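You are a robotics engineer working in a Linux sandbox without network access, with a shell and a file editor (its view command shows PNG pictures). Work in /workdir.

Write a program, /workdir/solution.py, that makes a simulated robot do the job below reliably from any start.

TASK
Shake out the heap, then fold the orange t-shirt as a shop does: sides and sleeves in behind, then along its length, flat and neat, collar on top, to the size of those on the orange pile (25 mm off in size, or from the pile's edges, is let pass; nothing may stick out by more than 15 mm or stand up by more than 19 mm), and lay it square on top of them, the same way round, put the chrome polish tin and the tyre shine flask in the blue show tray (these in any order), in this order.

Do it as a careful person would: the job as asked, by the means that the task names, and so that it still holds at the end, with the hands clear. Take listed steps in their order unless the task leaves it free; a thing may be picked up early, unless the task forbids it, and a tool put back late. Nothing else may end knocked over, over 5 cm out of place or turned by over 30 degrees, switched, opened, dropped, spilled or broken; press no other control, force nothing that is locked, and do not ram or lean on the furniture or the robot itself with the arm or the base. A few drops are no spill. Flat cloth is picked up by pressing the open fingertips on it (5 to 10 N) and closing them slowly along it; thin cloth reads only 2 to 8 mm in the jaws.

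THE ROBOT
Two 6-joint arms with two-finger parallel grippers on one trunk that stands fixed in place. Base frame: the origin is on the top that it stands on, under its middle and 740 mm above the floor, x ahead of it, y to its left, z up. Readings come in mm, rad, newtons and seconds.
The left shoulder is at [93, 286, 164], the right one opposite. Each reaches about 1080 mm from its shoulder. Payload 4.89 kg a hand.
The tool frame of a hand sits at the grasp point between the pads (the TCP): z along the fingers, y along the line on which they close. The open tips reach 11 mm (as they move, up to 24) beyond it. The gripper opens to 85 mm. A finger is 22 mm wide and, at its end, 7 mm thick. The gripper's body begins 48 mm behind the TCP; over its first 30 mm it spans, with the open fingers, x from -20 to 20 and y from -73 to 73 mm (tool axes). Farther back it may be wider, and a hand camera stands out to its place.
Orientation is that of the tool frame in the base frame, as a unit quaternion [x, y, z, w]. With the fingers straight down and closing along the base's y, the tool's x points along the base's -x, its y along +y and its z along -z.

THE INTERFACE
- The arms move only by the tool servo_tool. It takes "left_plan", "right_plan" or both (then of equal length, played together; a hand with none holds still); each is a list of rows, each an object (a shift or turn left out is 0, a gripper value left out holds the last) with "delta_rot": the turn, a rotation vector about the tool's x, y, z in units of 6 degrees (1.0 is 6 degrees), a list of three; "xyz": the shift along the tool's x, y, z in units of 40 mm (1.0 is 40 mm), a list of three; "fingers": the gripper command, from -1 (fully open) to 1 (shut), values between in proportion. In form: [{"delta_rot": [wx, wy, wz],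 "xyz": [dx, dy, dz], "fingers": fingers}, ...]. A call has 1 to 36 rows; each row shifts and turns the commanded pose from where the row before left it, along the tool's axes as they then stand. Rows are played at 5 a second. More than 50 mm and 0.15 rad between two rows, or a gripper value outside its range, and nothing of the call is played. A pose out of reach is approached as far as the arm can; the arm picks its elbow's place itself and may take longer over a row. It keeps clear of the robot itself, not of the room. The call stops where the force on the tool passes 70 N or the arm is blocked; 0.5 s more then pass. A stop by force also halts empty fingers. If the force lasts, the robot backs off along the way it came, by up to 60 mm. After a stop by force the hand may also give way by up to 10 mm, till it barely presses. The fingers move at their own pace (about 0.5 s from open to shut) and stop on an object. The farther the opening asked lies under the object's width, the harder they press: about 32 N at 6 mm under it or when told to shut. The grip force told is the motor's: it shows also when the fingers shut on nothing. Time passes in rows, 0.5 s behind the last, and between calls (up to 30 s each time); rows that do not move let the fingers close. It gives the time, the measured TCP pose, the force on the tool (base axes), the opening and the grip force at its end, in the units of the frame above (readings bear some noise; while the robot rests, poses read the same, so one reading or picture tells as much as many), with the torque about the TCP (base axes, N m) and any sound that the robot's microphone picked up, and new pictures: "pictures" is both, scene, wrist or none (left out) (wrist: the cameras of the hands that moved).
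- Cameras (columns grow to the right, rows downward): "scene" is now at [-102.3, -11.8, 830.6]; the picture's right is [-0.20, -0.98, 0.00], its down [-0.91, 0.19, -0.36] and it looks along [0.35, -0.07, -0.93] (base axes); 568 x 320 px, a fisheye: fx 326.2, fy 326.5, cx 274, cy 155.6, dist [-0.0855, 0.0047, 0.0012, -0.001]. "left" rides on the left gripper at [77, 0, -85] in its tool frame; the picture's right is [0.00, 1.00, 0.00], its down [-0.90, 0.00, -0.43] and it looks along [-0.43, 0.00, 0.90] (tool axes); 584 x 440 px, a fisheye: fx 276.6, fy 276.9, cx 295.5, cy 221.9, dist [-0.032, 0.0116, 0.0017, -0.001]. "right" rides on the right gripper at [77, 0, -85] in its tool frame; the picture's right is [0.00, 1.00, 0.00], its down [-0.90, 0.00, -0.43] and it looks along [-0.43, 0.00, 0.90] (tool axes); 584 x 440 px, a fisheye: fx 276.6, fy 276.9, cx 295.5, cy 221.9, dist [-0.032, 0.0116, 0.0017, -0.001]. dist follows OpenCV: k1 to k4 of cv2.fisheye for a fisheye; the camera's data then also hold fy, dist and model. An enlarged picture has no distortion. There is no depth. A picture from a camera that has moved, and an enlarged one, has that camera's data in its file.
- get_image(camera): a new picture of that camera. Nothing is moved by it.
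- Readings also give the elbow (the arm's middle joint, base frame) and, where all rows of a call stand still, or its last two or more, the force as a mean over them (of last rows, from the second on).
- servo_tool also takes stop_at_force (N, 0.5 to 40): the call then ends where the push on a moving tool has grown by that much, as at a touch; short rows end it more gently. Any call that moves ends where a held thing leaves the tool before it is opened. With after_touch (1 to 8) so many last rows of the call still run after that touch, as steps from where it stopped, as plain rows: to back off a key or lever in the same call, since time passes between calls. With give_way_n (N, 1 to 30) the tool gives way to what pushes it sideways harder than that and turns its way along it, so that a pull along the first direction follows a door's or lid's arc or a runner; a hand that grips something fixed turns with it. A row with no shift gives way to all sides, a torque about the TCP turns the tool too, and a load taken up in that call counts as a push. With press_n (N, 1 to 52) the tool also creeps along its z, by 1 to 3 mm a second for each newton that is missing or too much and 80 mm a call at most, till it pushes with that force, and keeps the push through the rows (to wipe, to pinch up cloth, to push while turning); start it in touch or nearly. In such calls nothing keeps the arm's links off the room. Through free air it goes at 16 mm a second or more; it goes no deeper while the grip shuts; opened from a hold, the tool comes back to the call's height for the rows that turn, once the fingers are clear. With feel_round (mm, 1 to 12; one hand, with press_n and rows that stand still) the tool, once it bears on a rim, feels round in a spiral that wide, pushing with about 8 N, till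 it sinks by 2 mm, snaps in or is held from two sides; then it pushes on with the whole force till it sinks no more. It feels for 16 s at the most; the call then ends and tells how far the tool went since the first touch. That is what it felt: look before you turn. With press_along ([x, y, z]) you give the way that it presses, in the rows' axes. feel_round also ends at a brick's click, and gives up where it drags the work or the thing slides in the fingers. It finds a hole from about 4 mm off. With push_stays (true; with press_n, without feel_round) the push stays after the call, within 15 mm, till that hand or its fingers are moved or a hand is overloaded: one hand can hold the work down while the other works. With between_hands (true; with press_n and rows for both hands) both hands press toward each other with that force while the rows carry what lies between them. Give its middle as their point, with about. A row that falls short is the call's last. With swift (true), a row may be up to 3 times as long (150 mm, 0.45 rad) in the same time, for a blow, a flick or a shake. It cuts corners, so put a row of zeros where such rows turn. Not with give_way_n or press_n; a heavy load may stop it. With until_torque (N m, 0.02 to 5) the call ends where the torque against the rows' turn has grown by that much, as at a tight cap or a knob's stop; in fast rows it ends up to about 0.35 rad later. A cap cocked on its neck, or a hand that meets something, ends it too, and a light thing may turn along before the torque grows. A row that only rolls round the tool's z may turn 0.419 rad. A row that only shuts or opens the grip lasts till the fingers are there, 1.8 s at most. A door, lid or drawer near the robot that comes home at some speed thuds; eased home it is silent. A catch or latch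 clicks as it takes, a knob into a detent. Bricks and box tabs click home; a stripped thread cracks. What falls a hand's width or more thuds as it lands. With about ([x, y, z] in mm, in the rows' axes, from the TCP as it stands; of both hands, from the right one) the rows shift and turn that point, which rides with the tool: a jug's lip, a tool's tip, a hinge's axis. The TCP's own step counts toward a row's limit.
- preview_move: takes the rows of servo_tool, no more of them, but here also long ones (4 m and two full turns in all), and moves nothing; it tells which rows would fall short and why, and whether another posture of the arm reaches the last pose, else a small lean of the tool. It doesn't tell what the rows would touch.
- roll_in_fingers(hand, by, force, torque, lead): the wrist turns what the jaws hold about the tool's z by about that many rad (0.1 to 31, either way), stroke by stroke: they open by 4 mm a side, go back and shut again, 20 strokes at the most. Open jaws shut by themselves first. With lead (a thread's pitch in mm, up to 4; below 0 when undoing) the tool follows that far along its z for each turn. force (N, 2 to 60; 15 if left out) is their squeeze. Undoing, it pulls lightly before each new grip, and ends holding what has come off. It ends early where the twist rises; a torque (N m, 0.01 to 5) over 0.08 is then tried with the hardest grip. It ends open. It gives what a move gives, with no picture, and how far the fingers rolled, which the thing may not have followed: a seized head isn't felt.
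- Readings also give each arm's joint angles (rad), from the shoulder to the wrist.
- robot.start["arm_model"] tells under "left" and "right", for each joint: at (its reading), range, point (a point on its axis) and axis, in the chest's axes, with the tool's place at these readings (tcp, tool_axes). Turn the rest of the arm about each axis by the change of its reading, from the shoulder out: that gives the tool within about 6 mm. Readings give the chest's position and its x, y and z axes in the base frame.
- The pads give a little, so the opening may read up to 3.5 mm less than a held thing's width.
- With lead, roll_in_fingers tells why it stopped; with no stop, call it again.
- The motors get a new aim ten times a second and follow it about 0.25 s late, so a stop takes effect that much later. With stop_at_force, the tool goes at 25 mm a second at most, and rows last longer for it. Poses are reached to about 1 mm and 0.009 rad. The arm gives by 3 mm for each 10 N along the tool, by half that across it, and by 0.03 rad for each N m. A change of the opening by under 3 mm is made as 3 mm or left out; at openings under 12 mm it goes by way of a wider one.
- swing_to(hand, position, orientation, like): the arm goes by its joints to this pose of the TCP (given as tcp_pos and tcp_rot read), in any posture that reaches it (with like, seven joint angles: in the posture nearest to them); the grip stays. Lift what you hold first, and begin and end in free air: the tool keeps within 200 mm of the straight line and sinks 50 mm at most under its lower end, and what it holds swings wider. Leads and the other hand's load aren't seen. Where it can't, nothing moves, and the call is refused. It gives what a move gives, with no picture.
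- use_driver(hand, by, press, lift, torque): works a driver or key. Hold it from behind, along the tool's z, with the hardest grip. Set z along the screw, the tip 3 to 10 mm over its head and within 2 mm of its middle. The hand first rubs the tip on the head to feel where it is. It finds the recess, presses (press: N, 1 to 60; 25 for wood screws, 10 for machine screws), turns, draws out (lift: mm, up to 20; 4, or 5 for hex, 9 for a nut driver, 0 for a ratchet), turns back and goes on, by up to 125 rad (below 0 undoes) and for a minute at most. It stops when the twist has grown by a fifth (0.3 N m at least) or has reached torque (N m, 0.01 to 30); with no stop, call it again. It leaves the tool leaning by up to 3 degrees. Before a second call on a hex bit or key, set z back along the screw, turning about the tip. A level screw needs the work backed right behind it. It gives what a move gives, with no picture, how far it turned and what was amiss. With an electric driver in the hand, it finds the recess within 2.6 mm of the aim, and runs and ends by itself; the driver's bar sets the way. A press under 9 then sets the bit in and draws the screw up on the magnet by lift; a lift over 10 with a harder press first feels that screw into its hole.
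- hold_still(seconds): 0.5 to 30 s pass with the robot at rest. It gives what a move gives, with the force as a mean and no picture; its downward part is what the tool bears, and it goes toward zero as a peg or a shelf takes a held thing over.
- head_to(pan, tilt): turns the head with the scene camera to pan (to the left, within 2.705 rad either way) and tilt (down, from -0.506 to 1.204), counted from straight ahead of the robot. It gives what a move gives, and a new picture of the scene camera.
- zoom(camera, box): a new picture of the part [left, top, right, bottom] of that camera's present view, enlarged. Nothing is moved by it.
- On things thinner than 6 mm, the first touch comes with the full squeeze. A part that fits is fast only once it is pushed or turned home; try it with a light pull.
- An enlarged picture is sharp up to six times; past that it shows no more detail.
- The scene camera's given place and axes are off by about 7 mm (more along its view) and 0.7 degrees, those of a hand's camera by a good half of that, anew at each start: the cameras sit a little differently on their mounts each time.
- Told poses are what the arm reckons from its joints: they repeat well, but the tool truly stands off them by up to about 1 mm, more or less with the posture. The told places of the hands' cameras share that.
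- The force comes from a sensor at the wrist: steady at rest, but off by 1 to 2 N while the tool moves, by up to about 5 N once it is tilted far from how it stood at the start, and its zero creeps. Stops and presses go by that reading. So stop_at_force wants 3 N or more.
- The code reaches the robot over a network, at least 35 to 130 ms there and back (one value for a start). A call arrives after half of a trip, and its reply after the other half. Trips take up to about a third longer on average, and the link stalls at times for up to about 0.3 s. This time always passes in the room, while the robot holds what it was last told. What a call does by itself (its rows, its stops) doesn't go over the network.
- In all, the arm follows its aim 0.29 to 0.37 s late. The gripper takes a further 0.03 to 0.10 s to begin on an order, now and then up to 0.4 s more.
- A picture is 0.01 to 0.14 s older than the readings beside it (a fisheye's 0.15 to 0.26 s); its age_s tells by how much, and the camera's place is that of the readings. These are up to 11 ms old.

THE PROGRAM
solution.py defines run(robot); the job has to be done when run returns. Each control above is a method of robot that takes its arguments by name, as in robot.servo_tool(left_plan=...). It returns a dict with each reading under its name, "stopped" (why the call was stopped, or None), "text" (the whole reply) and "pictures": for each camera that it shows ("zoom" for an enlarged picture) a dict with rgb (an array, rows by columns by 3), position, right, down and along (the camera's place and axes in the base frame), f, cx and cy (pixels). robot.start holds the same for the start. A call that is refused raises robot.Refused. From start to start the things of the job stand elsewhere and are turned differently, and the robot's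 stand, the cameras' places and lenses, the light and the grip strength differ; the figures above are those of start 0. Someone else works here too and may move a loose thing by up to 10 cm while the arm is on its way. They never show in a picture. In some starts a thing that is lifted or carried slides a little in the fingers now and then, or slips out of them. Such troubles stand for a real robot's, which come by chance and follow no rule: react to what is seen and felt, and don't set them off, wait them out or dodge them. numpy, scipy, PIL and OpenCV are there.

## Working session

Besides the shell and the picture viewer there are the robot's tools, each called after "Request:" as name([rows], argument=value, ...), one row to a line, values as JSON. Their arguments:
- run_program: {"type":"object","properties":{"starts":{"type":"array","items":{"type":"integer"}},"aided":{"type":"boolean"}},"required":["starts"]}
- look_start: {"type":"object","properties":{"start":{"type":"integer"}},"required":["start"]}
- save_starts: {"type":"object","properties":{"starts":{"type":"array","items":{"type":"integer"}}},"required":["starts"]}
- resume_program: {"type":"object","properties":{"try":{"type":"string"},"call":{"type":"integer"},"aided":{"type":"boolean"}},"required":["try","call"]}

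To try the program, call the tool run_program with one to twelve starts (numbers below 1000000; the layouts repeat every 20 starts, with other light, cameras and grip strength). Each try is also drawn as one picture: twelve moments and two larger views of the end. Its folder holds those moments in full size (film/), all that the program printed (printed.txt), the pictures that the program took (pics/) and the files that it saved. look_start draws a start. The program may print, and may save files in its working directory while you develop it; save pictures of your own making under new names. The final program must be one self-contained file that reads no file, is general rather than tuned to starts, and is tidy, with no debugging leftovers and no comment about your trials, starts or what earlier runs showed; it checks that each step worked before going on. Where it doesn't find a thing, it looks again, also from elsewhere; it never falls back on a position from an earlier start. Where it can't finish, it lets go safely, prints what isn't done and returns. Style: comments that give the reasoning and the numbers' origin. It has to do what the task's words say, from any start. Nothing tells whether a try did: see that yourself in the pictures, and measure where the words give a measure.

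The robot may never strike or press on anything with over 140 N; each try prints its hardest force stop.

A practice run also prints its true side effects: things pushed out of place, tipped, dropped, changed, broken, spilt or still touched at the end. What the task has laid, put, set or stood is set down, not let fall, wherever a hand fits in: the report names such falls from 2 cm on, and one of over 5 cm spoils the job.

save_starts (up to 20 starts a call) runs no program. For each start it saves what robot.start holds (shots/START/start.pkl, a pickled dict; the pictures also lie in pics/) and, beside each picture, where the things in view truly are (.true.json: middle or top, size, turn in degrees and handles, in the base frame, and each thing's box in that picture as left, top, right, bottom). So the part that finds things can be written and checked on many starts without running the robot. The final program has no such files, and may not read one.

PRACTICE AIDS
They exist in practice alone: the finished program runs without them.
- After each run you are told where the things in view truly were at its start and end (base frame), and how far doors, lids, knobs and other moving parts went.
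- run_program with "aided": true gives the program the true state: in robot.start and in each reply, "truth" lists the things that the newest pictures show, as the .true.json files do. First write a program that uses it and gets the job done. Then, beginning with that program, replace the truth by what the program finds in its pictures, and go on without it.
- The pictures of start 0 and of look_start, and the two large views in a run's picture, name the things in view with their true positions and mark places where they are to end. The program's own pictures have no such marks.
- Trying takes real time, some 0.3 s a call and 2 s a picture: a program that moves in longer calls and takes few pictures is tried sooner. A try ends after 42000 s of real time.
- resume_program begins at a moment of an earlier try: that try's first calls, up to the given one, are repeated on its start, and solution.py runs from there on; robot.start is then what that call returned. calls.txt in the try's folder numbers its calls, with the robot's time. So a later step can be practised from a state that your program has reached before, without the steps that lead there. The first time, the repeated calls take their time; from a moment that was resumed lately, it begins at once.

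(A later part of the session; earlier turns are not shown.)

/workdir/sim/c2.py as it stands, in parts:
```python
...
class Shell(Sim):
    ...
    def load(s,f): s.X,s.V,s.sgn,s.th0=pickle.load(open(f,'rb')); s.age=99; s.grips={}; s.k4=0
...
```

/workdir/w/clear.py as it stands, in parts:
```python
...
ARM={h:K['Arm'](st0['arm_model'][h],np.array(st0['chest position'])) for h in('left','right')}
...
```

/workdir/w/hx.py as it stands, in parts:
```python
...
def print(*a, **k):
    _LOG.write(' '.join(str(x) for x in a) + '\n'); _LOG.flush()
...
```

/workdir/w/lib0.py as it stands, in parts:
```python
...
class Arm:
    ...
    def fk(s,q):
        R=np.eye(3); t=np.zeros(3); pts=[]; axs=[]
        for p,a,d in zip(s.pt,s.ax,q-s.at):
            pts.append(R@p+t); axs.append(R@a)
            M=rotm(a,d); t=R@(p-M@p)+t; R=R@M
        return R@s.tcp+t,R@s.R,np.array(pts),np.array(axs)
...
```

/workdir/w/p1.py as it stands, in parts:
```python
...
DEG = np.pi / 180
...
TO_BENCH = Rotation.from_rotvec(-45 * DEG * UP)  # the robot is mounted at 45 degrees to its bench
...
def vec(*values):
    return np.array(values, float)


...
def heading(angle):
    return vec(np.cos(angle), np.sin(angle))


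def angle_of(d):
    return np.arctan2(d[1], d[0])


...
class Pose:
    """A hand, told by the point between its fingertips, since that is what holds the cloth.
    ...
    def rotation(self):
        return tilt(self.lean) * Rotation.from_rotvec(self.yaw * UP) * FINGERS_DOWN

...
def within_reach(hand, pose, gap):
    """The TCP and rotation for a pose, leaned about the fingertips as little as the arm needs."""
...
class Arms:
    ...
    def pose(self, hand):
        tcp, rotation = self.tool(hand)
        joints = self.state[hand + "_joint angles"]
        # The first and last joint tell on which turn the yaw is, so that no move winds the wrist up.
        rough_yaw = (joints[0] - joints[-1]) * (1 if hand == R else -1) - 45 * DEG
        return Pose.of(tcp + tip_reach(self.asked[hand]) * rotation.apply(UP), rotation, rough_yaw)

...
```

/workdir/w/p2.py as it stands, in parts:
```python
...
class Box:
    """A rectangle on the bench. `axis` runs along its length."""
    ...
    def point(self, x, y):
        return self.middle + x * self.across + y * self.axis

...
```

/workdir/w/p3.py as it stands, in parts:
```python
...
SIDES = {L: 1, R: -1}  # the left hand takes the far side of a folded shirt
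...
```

View /workdir/w/t.png

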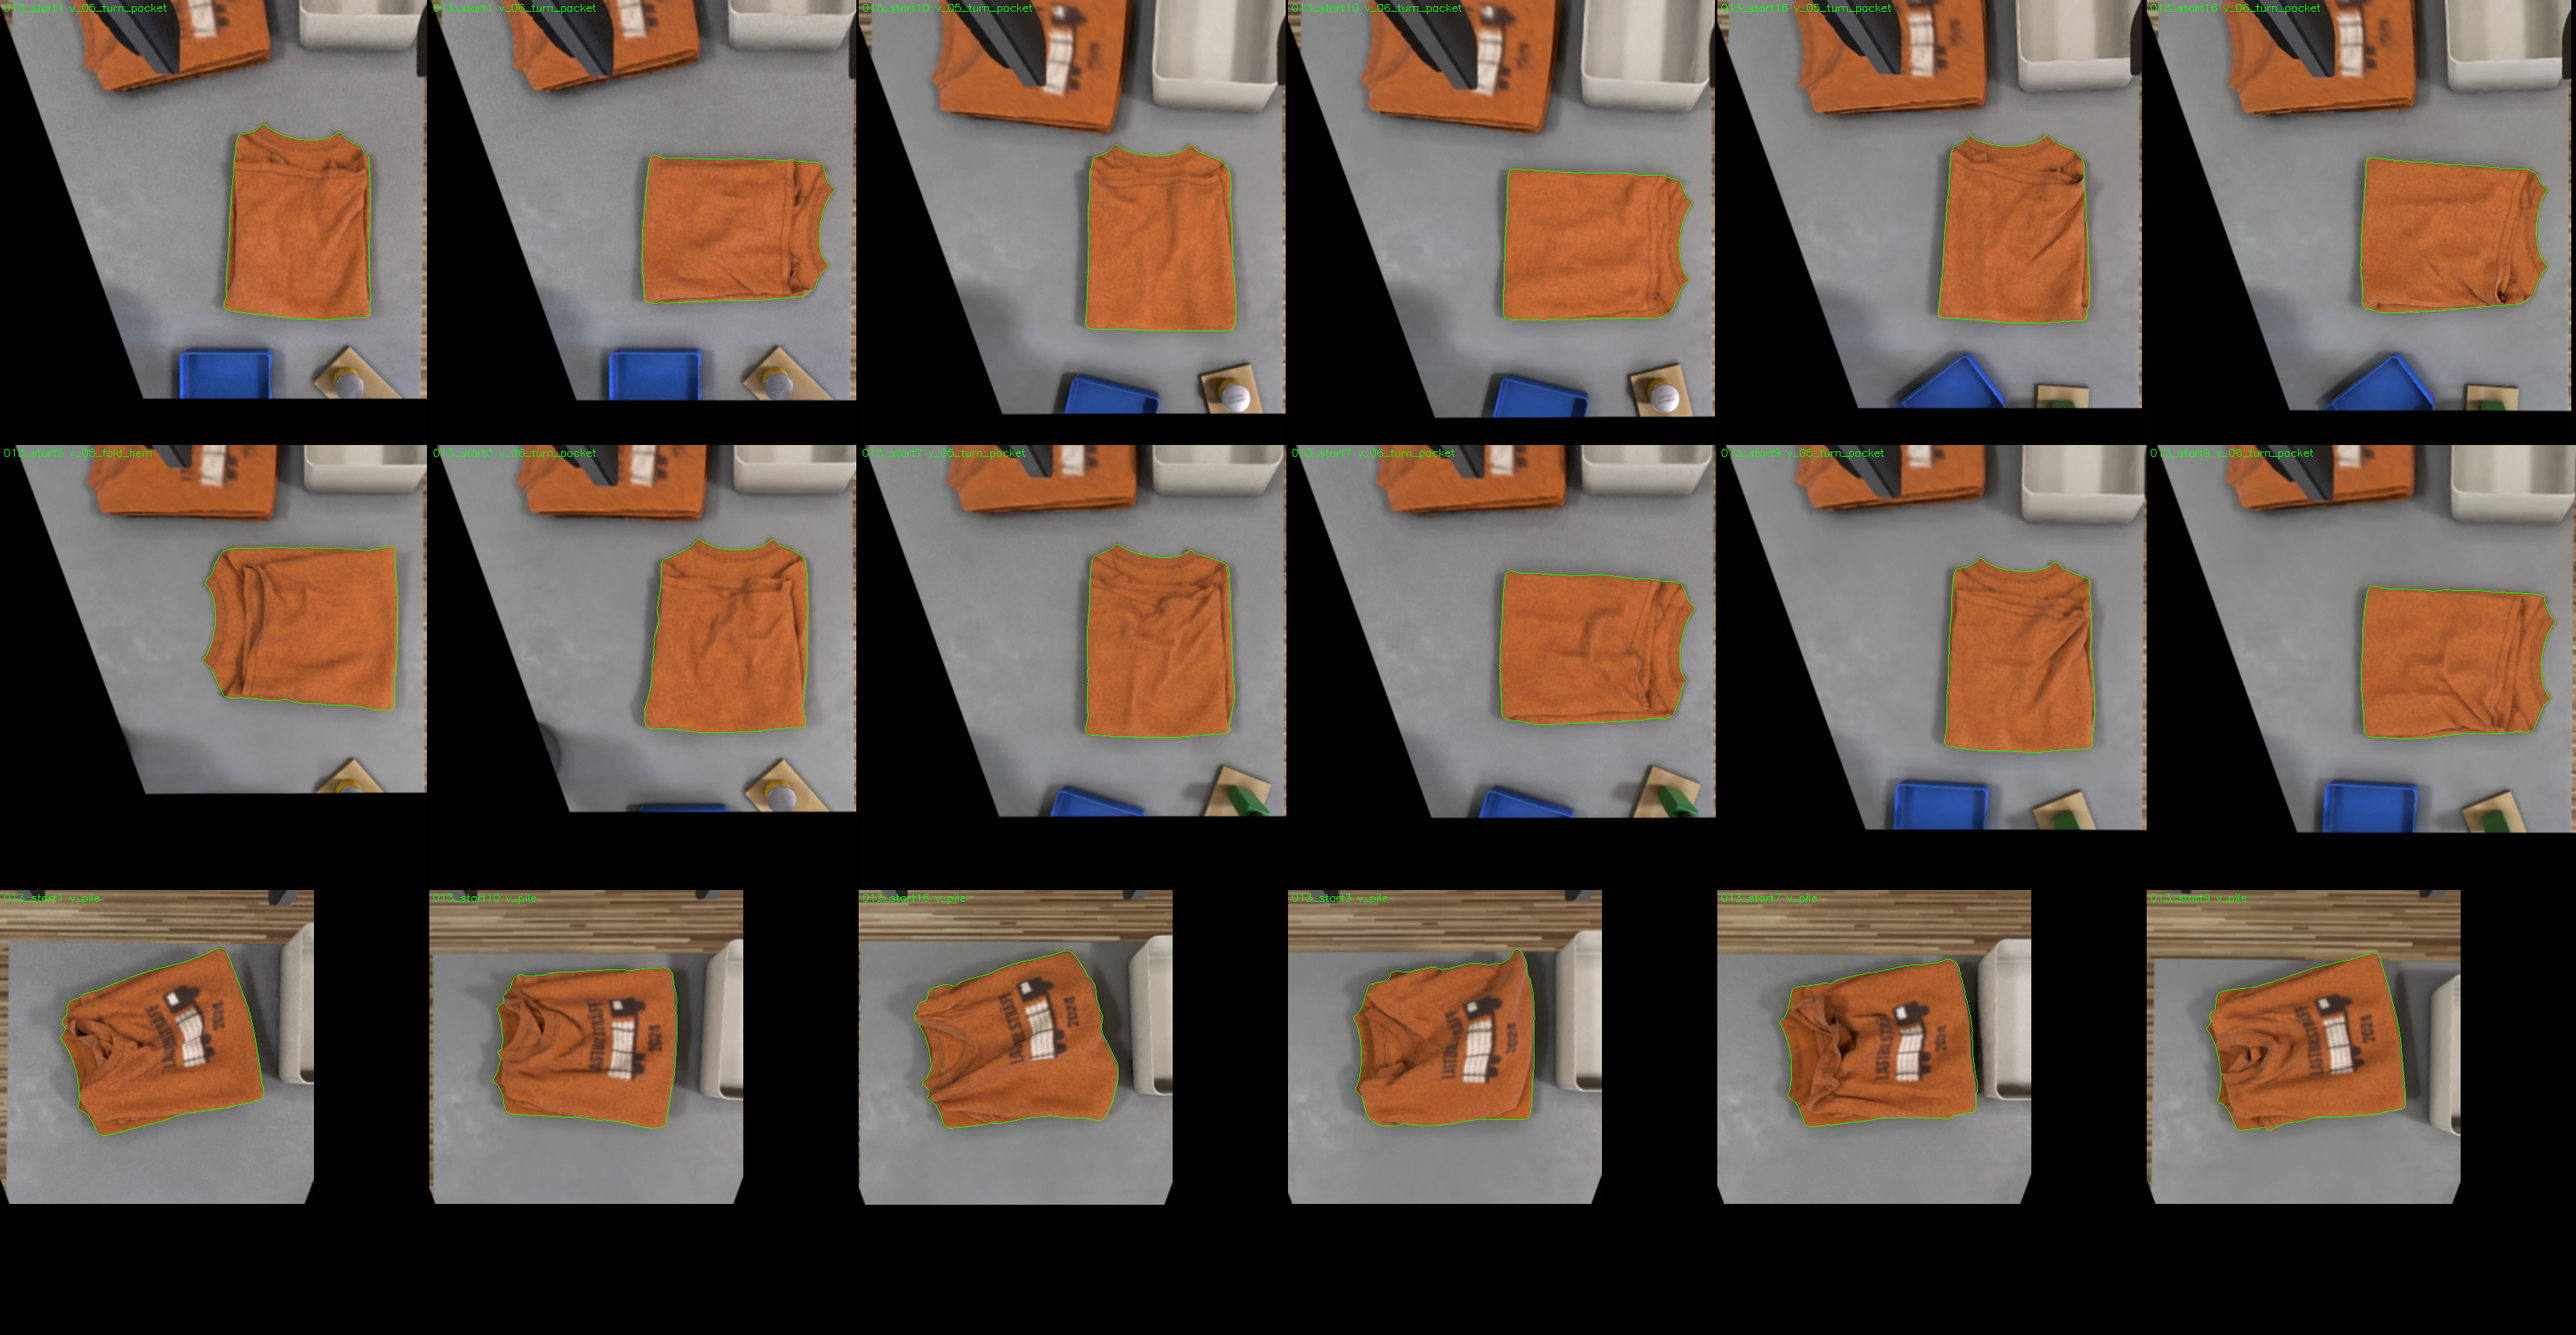

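```bash
cd /workdir; cat > w/scan.py <<'EOF'
import sys,pickle,os,numpy as np
from scipy.spatial.transform import Rotation as Rot
os.makedirs('/tmp/dry',exist_ok=True); os.chdir('/tmp/dry')
C={'__name__':'c'}; exec(open('/workdir/w/clear.py').read(),C); ARM=C['ARM']
exec(''.join(open(f'/workdir/w/{n}.py').read() for n in ('p1','p2','p3')))
def ik(h,pose,gap=0,q0=None):
    tcp,rot=within_reach(h,pose,gap); p=TO_BENCH.inv().apply(tcp); r=TO_BENCH.inv()*rot
    a=ARM[h]; q=a.at.copy() if q0 is None else q0
    t,A,_,_=a.fk(q); r0=Rot.from_matrix(A); w=(r*r0.inv()).as_rotvec()
    for s in np.linspace(0,1,9)[1:]:
        q2=a.ik(t+(p-t)*s,Rot.from_rotvec(w*s)*r0,q)
        if q2 is not None: q=q2
    return (None if q2 is None else q),(rot*pose.rotation.inv()).magnitude()/DEG
if __name__=='__main__':
  for (u,v,rot) in [(760,0,10),(760,0,22),(760,-30,22),(740,-30,30),(760,40,22),(740,30,35),(720,-20,15)]:
    pile=Box(vec(u,v),heading((90+rot)*DEG),286,372); print('pile',u,v,rot)
    for y,z,backs in [(-190,330,[0]),(95,55,[0,15,30]),(130,55,[0,15,30]),(190,60,[-20,-10,0,15])]:
        s=''
        for back in backs:
            q={};ex={}
            for h,side in SIDES.items():
                P=Pose(pile.point(side*105,y),z,angle_of(pile.across)-np.pi*(h==L),(-back*pile.axis-side*7*pile.across)*DEG)
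                q[h],ex[h]=ik(h,P)
            s+=' | back %d: '%back+('IKFAIL' if q[L] is None or q[R] is None else '%.0f %s-%s'%C['clearance'](q[L],q[R]))+' exR %.0f'%ex[R]
        print('  y',y,s)
EOF
python3 w/scan.py; python3 - <<'EOF'
import pickle
print(pickle.load(open('/workdir/w/layouts.pkl','rb')))
EOF
grep -h "other arm" runs/01[0-3]_*/log.txt | head
```

```text
pile 760 0 10
  y -190  | back 0: 166 grip-grip exR 23
  y 95  | back 0: 63 upper-w1 exR 12 | back 15: IKFAIL exR 17 | back 30: IKFAIL exR 25
  y 130  | back 0: IKFAIL exR 15 | back 15: IKFAIL exR 20 | back 30: IKFAIL exR 30
  y 190  | back -20: 62 upper-w1 exR 14 | back -10: IKFAIL exR 16 | back 0: IKFAIL exR 20 | back 15: IKFAIL exR 27
pile 760 0 22
  y -190  | back 0: 175 grip-grip exR 32
  y 95  | back 0: 86 upper-w1 exR 7 | back 15: 22 upper-w1 exR 8 | back 30: IKFAIL exR 11
  y 130  | back 0: 57 upper-w1 exR 7 | back 15: -8 upper-w1 exR 9 | back 30: IKFAIL exR 13
  y 190  | back -20: 84 upper-w1 exR 7 | back -10: 46 upper-w1 exR 8 | back 0: 6 upper-w1 exR 9 | back 15: IKFAIL exR 12
pile 760 -30 22
  y -190  | back 0: 174 grip-grip exR 31
  y 95  | back 0: 112 upper-w1 exR 4 | back 15: 48 upper-w1 exR 5 | back 30: -16 upper-w1 exR 7
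  y 130  | back 0: 83 upper-w1 exR 4 | back 15: 17 upper-w1 exR 6 | back 30: IKFAIL exR 8
  y 190  | back -20: 109 upper-w1 exR 4 | back -10: 72 upper-w1 exR 5 | back 0: 31 upper-w1 exR 6 | back 15: IKFAIL exR 8
pile 740 -30 30
  y -190  | back 0: 175 grip-grip exR 34
  y 95  | back 0: 123 w2-w2 exR 0 | back 15: 60 upper-w1 exR 0 | back 30: -6 upper-w1 exR 0
  y 130  | back 0: 95 upper-w1 exR 0 | back 15: 29 upper-w1 exR 0 | back 30: -34 upper-w1 exR 0
  y 190  | back -20: 120 upper-w2 exR 0 | back -10: 83 upper-w2 exR 0 | back 0: 43 upper-w2 exR 0 | back 15: -20 upper-w1 exR 0
pile 760 40 22
  y -190  | back 0: 176 grip-grip exR 33
  y 95  | back 0: 52 upper-w1 exR 11 | back 15: -12 upper-w1 exR 13 | back 30: IKFAIL exR 17
  y 130  | back 0: 23 upper-w1 exR 11 | back 15: IKFAIL exR 14 | back 30: IKFAIL exR 19
  y 190  | back -20: 51 upper-w1 exR 11 | back -10: 13 upper-w1 exR 12 | back 0: IKFAIL exR 13 | back 15: IKFAIL exR 17
pile 740 30 35
  y -190  | back 0: 181 grip-grip exR 41
  y 95  | back 0: 87 upper-w1 exR 2 | back 15: 24 upper-w1 exR 0 | back 30: -39 upper-w1 exR 0
  y 130  | back 0: 59 upper-w1 exR 0 | back 15: -6 upper-w1 exR 0 | back 30: IKFAIL exR 0
  y 190  | back -20: 83 upper-w2 exR 1 | back -10: 47 upper-w2 exR 0 | back 0: 7 upper-w1 exR 0 | back 15: IKFAIL exR 0
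pile 720 -20 15
  y -190  | back 0: 160 grip-grip exR 18
  y 95  | back 0: 80 upper-w1 exR 0 | back 15: 18 upper-w1 exR 3 | back 30: IKFAIL exR 7
  y 130  | back 0: 49 upper-w1 exR 2 | back 15: IKFAIL exR 5 | back 30: IKFAIL exR 10
  y 190  | back -20: 75 upper-w1 exR 0 | back -10: 38 upper-w1 exR 2 | back 0: IKFAIL exR 5 | back 15: IKFAIL exR 9
{0: {'chrome polish tin': {'name': 'chrome polish tin', 'centre': [289.0, -126.0, 28.0], 'size': [52.0, 52.0, 36.0], 'yaw': -173.0, 'tilt': 0, 'foot_top_z': [10.0, 46.0]}, 'tyre shine flask': {'name': 'tyre shine flask', 'centre': [300.0, -215.0, 62.0], 'size': [44.0, 30.0, 103.0], 'yaw': -173.0, 'tilt': 0, 'foot_top_z': [10.0, 113.0]}, 'folded orange t-shirt': {'name': 'folded orange t-shirt', 'centre': [586.0, 616.0, 29.0], 'size': [286.0, 372.0, 20.0], 'yaw': 45.0, 'tilt': 0, 'foot_top_z': [20.0, 39.0]}, 'polish board': {'name': 'polish board', 'centre': [295.0, -170.0, 5.0], 'size': [100.0, 170.0, 10.0], 'yaw': -173.0, 'tilt': 0, 'foot_top_z': [0.0, 10.0]}, 'blue show tray': {'name': 'blue show tray', 'centre': [196.0, 72.0, 15.0], 'size': [130.0, 170.0, 30.0], 'yaw': 42.0, 'tilt': 0, 'foot_top_z': [0.0, 30.0]}, 'white washing tub': {'name': 'white washing tub', 'centre': [882.0, 441.0, 40.0], 'size': [290.0, 220.0, 80.0], 'yaw': 44.0, 'tilt': 0, 'foot_top_z': [0.0, 80.0]}}, 1: {'chrome polish tin': {'name': 'chrome polish tin', 'centre': [396.0, -99.0, 28.0], 'size': [52.0, 52.0, 36.0], 'yaw': -179.0, 'tilt': 0, 'foot_top_z': [10.0, 46.0]}, 'tyre shine flask': {'name': 'tyre shine flask', 'centre': [397.0, -189.0, 62.0], 'size': [44.0, 30.0, 103.0], 'yaw': -179.0, 'tilt': 0, 'foot_top_z': [10.0, 113.0]}, 'folded orange t-shirt': {'name': 'folded orange t-shirt', 'centre': [649.0, 654.0, 29.0], 'size': [286.0, 372.0, 20.0], 'yaw':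 59.0, 'tilt': 0, 'foot_top_z': [20.0, 39.0]}, 'blue show tray': {'name': 'blue show tray', 'centre': [226.0, 59.0, 15.0], 'size': [130.0, 170.0, 30.0], 'yaw': 45.0, 'tilt': 0, 'foot_top_z': [0.0, 30.0]}, 'polish board': {'name': 'polish board', 'centre': [396.0, -144.0, 5.0], 'size': [100.0, 170.0, 10.0], 'yaw': -179.0, 'tilt': 0, 'foot_top_z': [0.0, 10.0]}, 'carton leaflet': {'name': 'carton leaflet', 'centre': [485.0, 731.0, -207.0], 'size': [420.0, 193.0, 265.0], 'yaw': 45.0, 'tilt': 0, 'foot_top_z': [-340.0, -75.0]}, 'white washing tub': {'name': 'white washing tub', 'centre': [964.0, 452.0, 40.0], 'size': [290.0, 220.0, 80.0], 'yaw': 45.0, 'tilt': 0, 'foot_top_z': [0.0, 80.0]}}, 10: {'chrome polish tin': {'name': 'chrome polish tin', 'centre': [411.0, -146.0, 28.0], 'size': [52.0, 52.0, 36.0], 'yaw': 149.0, 'tilt': 0, 'foot_top_z': [10.0, 46.0]}, 'tyre shine flask': {'name': 'tyre shine flask', 'centre': [364.0, -222.0, 62.0], 'size': [44.0, 30.0, 103.0], 'yaw': 149.0, 'tilt': 0, 'foot_top_z': [10.0, 113.0]}, 'folded orange t-shirt': {'name': 'folded orange t-shirt', 'centre': [599.0, 594.0, 29.0], 'size': [286.0, 372.0, 20.0], 'yaw': 39.0, 'tilt': 0, 'foot_top_z': [20.0, 39.0]}, 'polish board': {'name': 'polish board', 'centre': [387.0, -184.0, 5.0], 'size': [100.0, 170.0, 10.0], 'yaw': 149.0, 'tilt': 0, 'foot_top_z': [0.0, 10.0], 'box': [47, 27, 147, 147]}}, 13: {'chrome polish tin': {'name': 'chrome polish tin', 'centre': [337.0, -89.0, 28.0], 'size': [52.0, 52.0, 36.0], 'yaw': -129.0, 'tilt': 0, 'foot_top_z': [10.0, 46.0]}, 'tyre shine flask': {'name': 'tyre shine flask', 'centre': [407.0, -146.0, 62.0], 'size': [44.0, 30.0, 103.0], 'yaw': -129.0, 'tilt': 0, 'foot_top_z': [10.0, 113.0]}, 'folded orange t-shirt': {'name': 'folded orange t-shirt', 'centre': [650.0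, 647.0, 29.0], 'size': [286.0, 372.0, 20.0], 'yaw': 38.0, 'tilt': 0, 'foot_top_z': [20.0, 39.0]}, 'polish board': {'name': 'polish board', 'centre': [372.0, -117.0, 5.0], 'size': [100.0, 170.0, 10.0], 'yaw': -129.0, 'tilt': 0, 'foot_top_z': [0.0, 10.0]}, 'blue show tray': {'name': 'blue show tray', 'centre': [246.0, 53.0, 15.0], 'size': [130.0, 170.0, 30.0], 'yaw': 21.0, 'tilt': 0, 'foot_top_z': [0.0, 30.0]}, 'white washing tub': {'name': 'white washing tub', 'centre': [951.0, 456.0, 40.0], 'size': [290.0, 220.0, 80.0], 'yaw': 45.0, 'tilt': 0, 'foot_top_z': [0.0, 80.0]}, 'carton leaflet': {'name': 'carton leaflet', 'centre': [485.0, 731.0, -207.0], 'size': [420.0, 193.0, 265.0], 'yaw': 45.0, 'tilt': 0, 'foot_top_z': [-340.0, -75.0]}}, 16: {'chrome polish tin': {'name': 'chrome polish tin', 'centre': [286.0, -194.0, 28.0], 'size': [52.0, 52.0, 36.0], 'yaw': -49.0, 'tilt': 0, 'foot_top_z': [10.0, 46.0]}, 'tyre shine flask': {'name': 'tyre shine flask', 'centre': [354.0, -134.0, 62.0], 'size': [44.0, 30.0, 103.0], 'yaw': -49.0, 'tilt': 0, 'foot_top_z': [10.0, 113.0]}, 'folded orange t-shirt': {'name': 'folded orange t-shirt', 'centre': [619.0, 606.0, 29.0], 'size': [286.0, 372.0, 20.0], 'yaw': 49.0, 'tilt': 0, 'foot_top_z': [20.0, 39.0]}, 'polish board': {'name': 'polish board', 'centre': [320.0, -164.0, 5.0], 'size': [100.0, 170.0, 10.0], 'yaw': -49.0, 'tilt': 0, 'foot_top_z': [0.0, 10.0]}, 'white washing tub': {'name': 'white washing tub', 'centre': [912.0, 398.0, 40.0], 'size': [290.0, 220.0, 80.0], 'yaw': 47.0, 'tilt': 0, 'foot_top_z': [0.0, 80.0]}, 'blue show tray': {'name': 'blue show tray', 'centre': [207.0, 24.0, 15.0], 'size': [130.0, 170.0, 30.0], 'yaw': 82.0, 'tilt': 0, 'foot_top_z': [0.0, 30.0]}}, 17: {'chrome polish tin': {'name': 'chrome polish tin', 'centre':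 [410.0, -127.0, 28.0], 'size': [52.0, 52.0, 36.0], 'yaw': 136.0, 'tilt': 0, 'foot_top_z': [10.0, 46.0]}, 'tyre shine flask': {'name': 'tyre shine flask', 'centre': [348.0, -193.0, 62.0], 'size': [44.0, 30.0, 103.0], 'yaw': 136.0, 'tilt': 0, 'foot_top_z': [10.0, 113.0]}, 'folded orange t-shirt': {'name': 'folded orange t-shirt', 'centre': [593.0, 560.0, 29.0], 'size': [286.0, 372.0, 20.0], 'yaw': 39.0, 'tilt': 0, 'foot_top_z': [20.0, 39.0]}, 'polish board': {'name': 'polish board', 'centre': [379.0, -160.0, 5.0], 'size': [100.0, 170.0, 10.0], 'yaw': 136.0, 'tilt': 0, 'foot_top_z': [0.0, 10.0]}, 'blue show tray': {'name': 'blue show tray', 'centre': [188.0, -66.0, 15.0], 'size': [130.0, 170.0, 30.0], 'yaw': 77.0, 'tilt': 0, 'foot_top_z': [0.0, 30.0]}, 'white washing tub': {'name': 'white washing tub', 'centre': [880.0, 385.0, 40.0], 'size': [290.0, 220.0, 80.0], 'yaw': 45.0, 'tilt': 0, 'foot_top_z': [0.0, 80.0]}}, 18: {'chrome polish tin': {'name': 'chrome polish tin', 'centre': [434.0, -20.0, 28.0], 'size': [52.0, 52.0, 36.0], 'yaw': 130.0, 'tilt': 0, 'foot_top_z': [10.0, 46.0]}, 'tyre shine flask': {'name': 'tyre shine flask', 'centre': [365.0, -78.0, 62.0], 'size': [44.0, 30.0, 103.0], 'yaw': 130.0, 'tilt': 0, 'foot_top_z': [10.0, 113.0]}, 'folded orange t-shirt': {'name': 'folded orange t-shirt', 'centre': [650.0, 645.0, 29.0], 'size': [286.0, 372.0, 20.0], 'yaw': 28.0, 'tilt': 0, 'foot_top_z': [20.0, 39.0]}, 'polish board': {'name': 'polish board', 'centre': [400.0, -49.0, 5.0], 'size': [100.0, 170.0, 10.0], 'yaw': 130.0, 'tilt': 0, 'foot_top_z': [0.0, 10.0]}, 'blue show tray': {'name': 'blue show tray', 'centre': [225.0, 40.0, 15.0], 'size': [130.0, 170.0, 30.0], 'yaw': 72.0, 'tilt': 0, 'foot_top_z': [0.0, 30.0]}, 'white washing tub': {'name': 'white washing tub', 'centre':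 [963.0, 440.0, 40.0], 'size': [290.0, 220.0, 80.0], 'yaw': 46.0, 'tilt': 0, 'foot_top_z': [0.0, 80.0]}}, 2: {'chrome polish tin': {'name': 'chrome polish tin', 'centre': [373.0, -91.0, 28.0], 'size': [52.0, 52.0, 36.0], 'yaw': -140.0, 'tilt': 0, 'foot_top_z': [10.0, 46.0]}, 'tyre shine flask': {'name': 'tyre shine flask', 'centre': [431.0, -160.0, 62.0], 'size': [44.0, 30.0, 103.0], 'yaw': -140.0, 'tilt': 0, 'foot_top_z': [10.0, 113.0]}, 'folded orange t-shirt': {'name': 'folded orange t-shirt', 'centre': [649.0, 627.0, 29.0], 'size': [286.0, 372.0, 20.0], 'yaw': 35.0, 'tilt': 0, 'foot_top_z': [20.0, 39.0]}, 'blue show tray': {'name': 'blue show tray', 'centre': [221.0, 37.0, 15.0], 'size': [130.0, 170.0, 30.0], 'yaw': 14.0, 'tilt': 0, 'foot_top_z': [0.0, 30.0]}, 'polish board': {'name': 'polish board', 'centre': [402.0, -125.0, 5.0], 'size': [100.0, 170.0, 10.0], 'yaw': -140.0, 'tilt': 0, 'foot_top_z': [0.0, 10.0]}}, 3: {'chrome polish tin': {'name': 'chrome polish tin', 'centre': [368.0, 18.0, 28.0], 'size': [52.0, 52.0, 36.0], 'yaw': 176.0, 'tilt': 0, 'foot_top_z': [10.0, 46.0]}, 'tyre shine flask': {'name': 'tyre shine flask', 'centre': [362.0, -72.0, 62.0], 'size': [44.0, 30.0, 103.0], 'yaw': 176.0, 'tilt': 0, 'foot_top_z': [10.0, 113.0]}, 'polish board': {'name': 'polish board', 'centre': [365.0, -27.0, 5.0], 'size': [100.0, 170.0, 10.0], 'yaw': 176.0, 'tilt': 0, 'foot_top_z': [0.0, 10.0]}, 'blue show tray': {'name': 'blue show tray', 'centre': [174.0, 84.0, 15.0], 'size': [130.0, 170.0, 30.0], 'yaw': 45.0, 'tilt': 0, 'foot_top_z': [0.0, 30.0]}, 'folded orange t-shirt': {'name': 'folded orange t-shirt', 'centre': [616.0, 715.0, 29.0], 'size': [286.0, 372.0, 20.0], 'yaw': 44.0, 'tilt': 0, 'foot_top_z': [20.0, 39.0]}, 'white washing tub': {'name': 'white washing tub',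 'centre': [903.0, 514.0, 40.0], 'size': [290.0, 220.0, 80.0], 'yaw': 45.0, 'tilt': 0, 'foot_top_z': [0.0, 80.0]}}, 5: {'chrome polish tin': {'name': 'chrome polish tin', 'centre': [451.0, -154.0, 28.0], 'size': [52.0, 52.0, 36.0], 'yaw': 103.0, 'tilt': 0, 'foot_top_z': [10.0, 46.0]}, 'tyre shine flask': {'name': 'tyre shine flask', 'centre': [363.0, -175.0, 62.0], 'size': [44.0, 30.0, 103.0], 'yaw': 103.0, 'tilt': 0, 'foot_top_z': [10.0, 113.0]}, 'folded orange t-shirt': {'name': 'folded orange t-shirt', 'centre': [656.0, 621.0, 29.0], 'size': [286.0, 372.0, 20.0], 'yaw': 44.0, 'tilt': 0, 'foot_top_z': [20.0, 39.0]}, 'polish board': {'name': 'polish board', 'centre': [407.0, -164.0, 5.0], 'size': [100.0, 170.0, 10.0], 'yaw': 103.0, 'tilt': 0, 'foot_top_z': [0.0, 10.0]}, 'blue show tray': {'name': 'blue show tray', 'centre': [237.0, 10.0, 15.0], 'size': [130.0, 170.0, 30.0], 'yaw': 59.0, 'tilt': 0, 'foot_top_z': [0.0, 30.0]}, 'white washing tub': {'name': 'white washing tub', 'centre': [934.0, 428.0, 40.0], 'size': [290.0, 220.0, 80.0], 'yaw': 45.0, 'tilt': 0, 'foot_top_z': [0.0, 80.0]}, 'carton leaflet': {'name': 'carton leaflet', 'centre': [485.0, 731.0, -207.0], 'size': [420.0, 193.0, 265.0], 'yaw': 45.0, 'tilt': 0, 'foot_top_z': [-340.0, -75.0]}}, 6: {'chrome polish tin': {'name': 'chrome polish tin', 'centre': [407.0, -196.0, 28.0], 'size': [52.0, 52.0, 36.0], 'yaw': 41.0, 'tilt': 0, 'foot_top_z': [10.0, 46.0]}, 'tyre shine flask': {'name': 'tyre shine flask', 'centre': [348.0, -128.0, 62.0], 'size': [44.0, 30.0, 103.0], 'yaw': 41.0, 'tilt': 0, 'foot_top_z': [10.0, 113.0]}, 'white washing tub': {'name': 'white washing tub', 'centre': [930.0, 419.0, 40.0], 'size': [290.0, 220.0, 80.0], 'yaw': 47.0, 'tilt': 0, 'foot_top_z': [0.0, 80.0]}, 'polish board': {'name': 'polish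 board', 'centre': [378.0, -162.0, 5.0], 'size': [100.0, 170.0, 10.0], 'yaw': 41.0, 'tilt': 0, 'foot_top_z': [0.0, 10.0]}, 'folded orange t-shirt': {'name': 'folded orange t-shirt', 'centre': [676.0, 670.0, 29.0], 'size': [286.0, 372.0, 20.0], 'yaw': 45.0, 'tilt': 0, 'foot_top_z': [20.0, 39.0]}, 'blue show tray': {'name': 'blue show tray', 'centre': [224.0, 68.0, 15.0], 'size': [130.0, 170.0, 30.0], 'yaw': 18.0, 'tilt': 0, 'foot_top_z': [0.0, 30.0]}, 'carton leaflet': {'name': 'carton leaflet', 'centre': [485.0, 731.0, -207.0], 'size': [420.0, 193.0, 265.0], 'yaw': 45.0, 'tilt': 0, 'foot_top_z': [-340.0, -75.0]}, 'hub jig': {'name': 'hub jig', 'centre': [134.0, 389.0, -274.0], 'size': [130.0, 130.0, 132.0], 'yaw': 45.0, 'tilt': 0, 'foot_top_z': [-340.0, -208.0]}}, 9: {'chrome polish tin': {'name': 'chrome polish tin', 'centre': [365.0, -172.0, 28.0], 'size': [52.0, 52.0, 36.0], 'yaw': -23.0, 'tilt': 0, 'foot_top_z': [10.0, 46.0]}, 'tyre shine flask': {'name': 'tyre shine flask', 'centre': [400.0, -89.0, 62.0], 'size': [44.0, 30.0, 103.0], 'yaw': -23.0, 'tilt': 0, 'foot_top_z': [10.0, 113.0]}, 'white washing tub': {'name': 'white washing tub', 'centre': [929.0, 407.0, 40.0], 'size': [290.0, 220.0, 80.0], 'yaw': 44.0, 'tilt': 0, 'foot_top_z': [0.0, 80.0]}, 'polish board': {'name': 'polish board', 'centre': [383.0, -130.0, 5.0], 'size': [100.0, 170.0, 10.0], 'yaw': -23.0, 'tilt': 0, 'foot_top_z': [0.0, 10.0]}, 'folded orange t-shirt': {'name': 'folded orange t-shirt', 'centre': [675.0, 681.0, 29.0], 'size': [286.0, 372.0, 20.0], 'yaw': 52.0, 'tilt': 0, 'foot_top_z': [20.0, 39.0]}, 'blue show tray': {'name': 'blue show tray', 'centre': [238.0, 81.0, 15.0], 'size': [130.0, 170.0, 30.0], 'yaw': 42.0, 'tilt': 0, 'foot_top_z': [0.0, 30.0]}, 'carton leaflet': {'name': 'carton leaflet',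 'centre': [485.0, 731.0, -207.0], 'size': [420.0, 193.0, 265.0], 'yaw': 45.0, 'tilt': 0, 'foot_top_z': [-340.0, -75.0]}, 'hub jig': {'name': 'hub jig', 'centre': [134.0, 389.0, -274.0], 'size': [130.0, 130.0, 132.0], 'yaw': 45.0, 'tilt': 0, 'foot_top_z': [-340.0, -208.0]}}, 11: {'chrome polish tin': {'name': 'chrome polish tin', 'centre': [476.0, -60.0, 28.0], 'size': [52.0, 52.0, 36.0], 'yaw': 135.0, 'tilt': 0, 'foot_top_z': [10.0, 46.0]}, 'tyre shine flask': {'name': 'tyre shine flask', 'centre': [412.0, -124.0, 62.0], 'size': [44.0, 30.0, 103.0], 'yaw': 135.0, 'tilt': 0, 'foot_top_z': [10.0, 113.0]}, 'polish board': {'name': 'polish board', 'centre': [444.0, -92.0, 5.0], 'size': [100.0, 170.0, 10.0], 'yaw': 135.0, 'tilt': 0, 'foot_top_z': [0.0, 10.0]}, 'folded orange t-shirt': {'name': 'folded orange t-shirt', 'centre': [667.0, 630.0, 29.0], 'size': [286.0, 372.0, 20.0], 'yaw': 43.0, 'tilt': 0, 'foot_top_z': [20.0, 39.0]}, 'blue show tray': {'name': 'blue show tray', 'centre': [247.0, 82.0, 15.0], 'size': [130.0, 170.0, 30.0], 'yaw': 19.0, 'tilt': 0, 'foot_top_z': [0.0, 30.0]}, 'white washing tub': {'name': 'white washing tub', 'centre': [933.0, 411.0, 40.0], 'size': [290.0, 220.0, 80.0], 'yaw': 43.0, 'tilt': 0, 'foot_top_z': [0.0, 80.0]}}, 7: {'chrome polish tin': {'name': 'chrome polish tin', 'centre': [394.0, -140.0, 28.0], 'size': [52.0, 52.0, 36.0], 'yaw': -66.0, 'tilt': 0, 'foot_top_z': [10.0, 46.0]}, 'tyre shine flask': {'name': 'tyre shine flask', 'centre': [476.0, -103.0, 62.0], 'size': [44.0, 30.0, 103.0], 'yaw': -66.0, 'tilt': 0, 'foot_top_z': [10.0, 113.0]}, 'polish board': {'name': 'polish board', 'centre': [435.0, -121.0, 5.0], 'size': [100.0, 170.0, 10.0], 'yaw': -66.0, 'tilt': 0, 'foot_top_z': [0.0, 10.0]}, 'folded orange t-shirt': {'name': 'folded orange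 t-shirt', 'centre': [686.0, 653.0, 29.0], 'size': [286.0, 372.0, 20.0], 'yaw': 49.0, 'tilt': 0, 'foot_top_z': [20.0, 39.0]}, 'blue show tray': {'name': 'blue show tray', 'centre': [228.0, 49.0, 15.0], 'size': [130.0, 170.0, 30.0], 'yaw': 27.0, 'tilt': 0, 'foot_top_z': [0.0, 30.0]}, 'white washing tub': {'name': 'white washing tub', 'centre': [951.0, 456.0, 40.0], 'size': [290.0, 220.0, 80.0], 'yaw': 45.0, 'tilt': 0, 'foot_top_z': [0.0, 80.0]}}, 4: {'chrome polish tin': {'name': 'chrome polish tin', 'centre': [372.0, -215.0, 28.0], 'size': [52.0, 52.0, 36.0], 'yaw': 3.0, 'tilt': 0, 'foot_top_z': [10.0, 46.0], 'box': [36, 92, 71, 132]}, 'tyre shine flask': {'name': 'tyre shine flask', 'centre': [367.0, -125.0, 62.0], 'size': [44.0, 30.0, 103.0], 'yaw': 3.0, 'tilt': 0, 'foot_top_z': [10.0, 113.0], 'box': [41, 76, 100, 126]}, 'polish board': {'name': 'polish board', 'centre': [369.0, -170.0, 5.0], 'size': [100.0, 170.0, 10.0], 'yaw': 3.0, 'tilt': 0, 'foot_top_z': [0.0, 10.0], 'box': [35, 63, 121, 144]}}, 8: {'chrome polish tin': {'name': 'chrome polish tin', 'centre': [383.0, -77.0, 28.0], 'size': [52.0, 52.0, 36.0], 'yaw': -162.0, 'tilt': 0, 'foot_top_z': [10.0, 46.0], 'box': [17, 51, 61, 104]}, 'tyre shine flask': {'name': 'tyre shine flask', 'centre': [410.0, -162.0, 62.0], 'size': [44.0, 30.0, 103.0], 'yaw': -162.0, 'tilt': 0, 'foot_top_z': [10.0, 113.0], 'box': [-1, 76, 36, 124]}, 'folded orange t-shirt': {'name': 'folded orange t-shirt', 'centre': [631.0, 632.0, 29.0], 'size': [286.0, 372.0, 20.0], 'yaw': 48.0, 'tilt': 0, 'foot_top_z': [20.0, 39.0], 'box': [302, 51, 520, 294]}, 'polish board': {'name': 'polish board', 'centre': [397.0, -119.0, 5.0], 'size': [100.0, 170.0, 10.0], 'yaw': -162.0, 'tilt': 0, 'foot_top_z': [0.0, 10.0], 'box': [1, 31, 83, 139]}}, 12: {'chrome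 polish tin': {'name': 'chrome polish tin', 'centre': [332.0, -179.0, 28.0], 'size': [52.0, 52.0, 36.0], 'yaw': -45.0, 'tilt': 0, 'foot_top_z': [10.0, 46.0], 'box': [18, 38, 63, 92]}, 'tyre shine flask': {'name': 'tyre shine flask', 'centre': [395.0, -115.0, 62.0], 'size': [44.0, 30.0, 103.0], 'yaw': -45.0, 'tilt': 0, 'foot_top_z': [10.0, 113.0], 'box': [15, 57, 81, 122]}, 'polish board': {'name': 'polish board', 'centre': [364.0, -147.0, 5.0], 'size': [100.0, 170.0, 10.0], 'yaw': -45.0, 'tilt': 0, 'foot_top_z': [0.0, 10.0], 'box': [17, 4, 117, 139]}, 'folded orange t-shirt': {'name': 'folded orange t-shirt', 'centre': [630.0, 617.0, 29.0], 'size': [286.0, 372.0, 20.0], 'yaw': 36.0, 'tilt': 0, 'foot_top_z': [20.0, 39.0], 'box': [354, 75, 539, 302]}}, 14: {'chrome polish tin': {'name': 'chrome polish tin', 'centre': [437.0, -135.0, 28.0], 'size': [52.0, 52.0, 36.0], 'yaw': 145.0, 'tilt': 0, 'foot_top_z': [10.0, 46.0], 'box': [41, 122, 78, 163]}, 'tyre shine flask': {'name': 'tyre shine flask', 'centre': [386.0, -208.0, 62.0], 'size': [44.0, 30.0, 103.0], 'yaw': 145.0, 'tilt': 0, 'foot_top_z': [10.0, 113.0], 'box': [-6, 94, 50, 151]}, 'polish board': {'name': 'polish board', 'centre': [412.0, -172.0, 5.0], 'size': [100.0, 170.0, 10.0], 'yaw': 145.0, 'tilt': 0, 'foot_top_z': [0.0, 10.0], 'box': [19, 61, 106, 184]}}, 15: {'chrome polish tin': {'name': 'chrome polish tin', 'centre': [397.0, -198.0, 28.0], 'size': [52.0, 52.0, 36.0], 'yaw': 29.0, 'tilt': 0, 'foot_top_z': [10.0, 46.0], 'box': [28, 99, 65, 141]}, 'tyre shine flask': {'name': 'tyre shine flask', 'centre': [353.0, -120.0, 62.0], 'size': [44.0, 30.0, 103.0], 'yaw': 29.0, 'tilt': 0, 'foot_top_z': [10.0, 113.0], 'box': [23, 53, 95, 121]}, 'polish board': {'name': 'polish board', 'centre': [375.0, -159.0, 5.0], 'size':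 [100.0, 170.0, 10.0], 'yaw': 29.0, 'tilt': 0, 'foot_top_z': [0.0, 10.0], 'box': [29, 37, 120, 158]}, 'blue show tray': {'name': 'blue show tray', 'centre': [246.0, 84.0, 15.0], 'size': [130.0, 170.0, 30.0], 'yaw': 29.0, 'tilt': 0, 'foot_top_z': [0.0, 30.0], 'box': [88, -70, 257, 77]}}, 19: {'chrome polish tin': {'name': 'chrome polish tin', 'centre': [409.0, -158.0, 28.0], 'size': [52.0, 52.0, 36.0], 'yaw': 49.0, 'tilt': 0, 'foot_top_z': [10.0, 46.0], 'box': [21, 71, 59, 116]}, 'tyre shine flask': {'name': 'tyre shine flask', 'centre': [341.0, -99.0, 62.0], 'size': [44.0, 30.0, 103.0], 'yaw': 49.0, 'tilt': 0, 'foot_top_z': [10.0, 113.0], 'box': [6, 14, 83, 94]}, 'polish board': {'name': 'polish board', 'centre': [375.0, -128.0, 5.0], 'size': [100.0, 170.0, 10.0], 'yaw': 49.0, 'tilt': 0, 'foot_top_z': [0.0, 10.0], 'box': [23, 9, 100, 132]}, 'folded orange t-shirt': {'name': 'folded orange t-shirt', 'centre': [643.0, 624.0, 29.0], 'size': [286.0, 372.0, 20.0], 'yaw': 38.0, 'tilt': 0, 'foot_top_z': [20.0, 39.0], 'box': [323, 66, 520, 289]}}}
      ! left hand out of reach, approached as far as the arm can: row 13 (row 13: the arm would meet the other arm; short by 13.0 mm and 0.035 rad)
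      ! right hand out of reach, approached as far as the arm can: row 1 (row 1: the arm would meet the other arm; short by 27.0 mm and 0.035 rad)
      ! right hand out of reach, approached as far as the arm can: row 13 (row 13: the arm would meet the other arm; short by 5.0 mm and 0.035 rad)
      ! right hand out of reach, approached as far as the arm can: row 1 (row 1: the arm would meet the other arm; short by 18.0 mm and 0.017 rad)
      ! right hand out of reach, approached as far as the arm can: row 8 (row 8: the arm would meet the other arm; short by 31.0 mm and 0.052 rad)
      ! right hand out of reach, approached as far as the arm can: row 2 (row 2: the arm would meet the other arm; short by 12.0 mm and 0.052 rad)
      ! right hand out of reach, approached as far as the arm can: row 3 (row 3: the arm would meet the other arm; short by 15.0 mm and 0.087 rad)
      ! right hand out of reach, approached as far as the arm can: row 1 (row 1: the arm would meet the other arm; short by 14.0 mm and 0.052 rad)
      ! right hand out of reach, approached as far as the arm can: row 1 (row 1: the arm would meet the other arm; short by 46.0 mm and 0.052 rad)
      ! right hand out of reach, approached as far as the arm can: row 1 (row 1: the arm would meet the other arm; short by 14.0 mm and 0.017 rad)
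```

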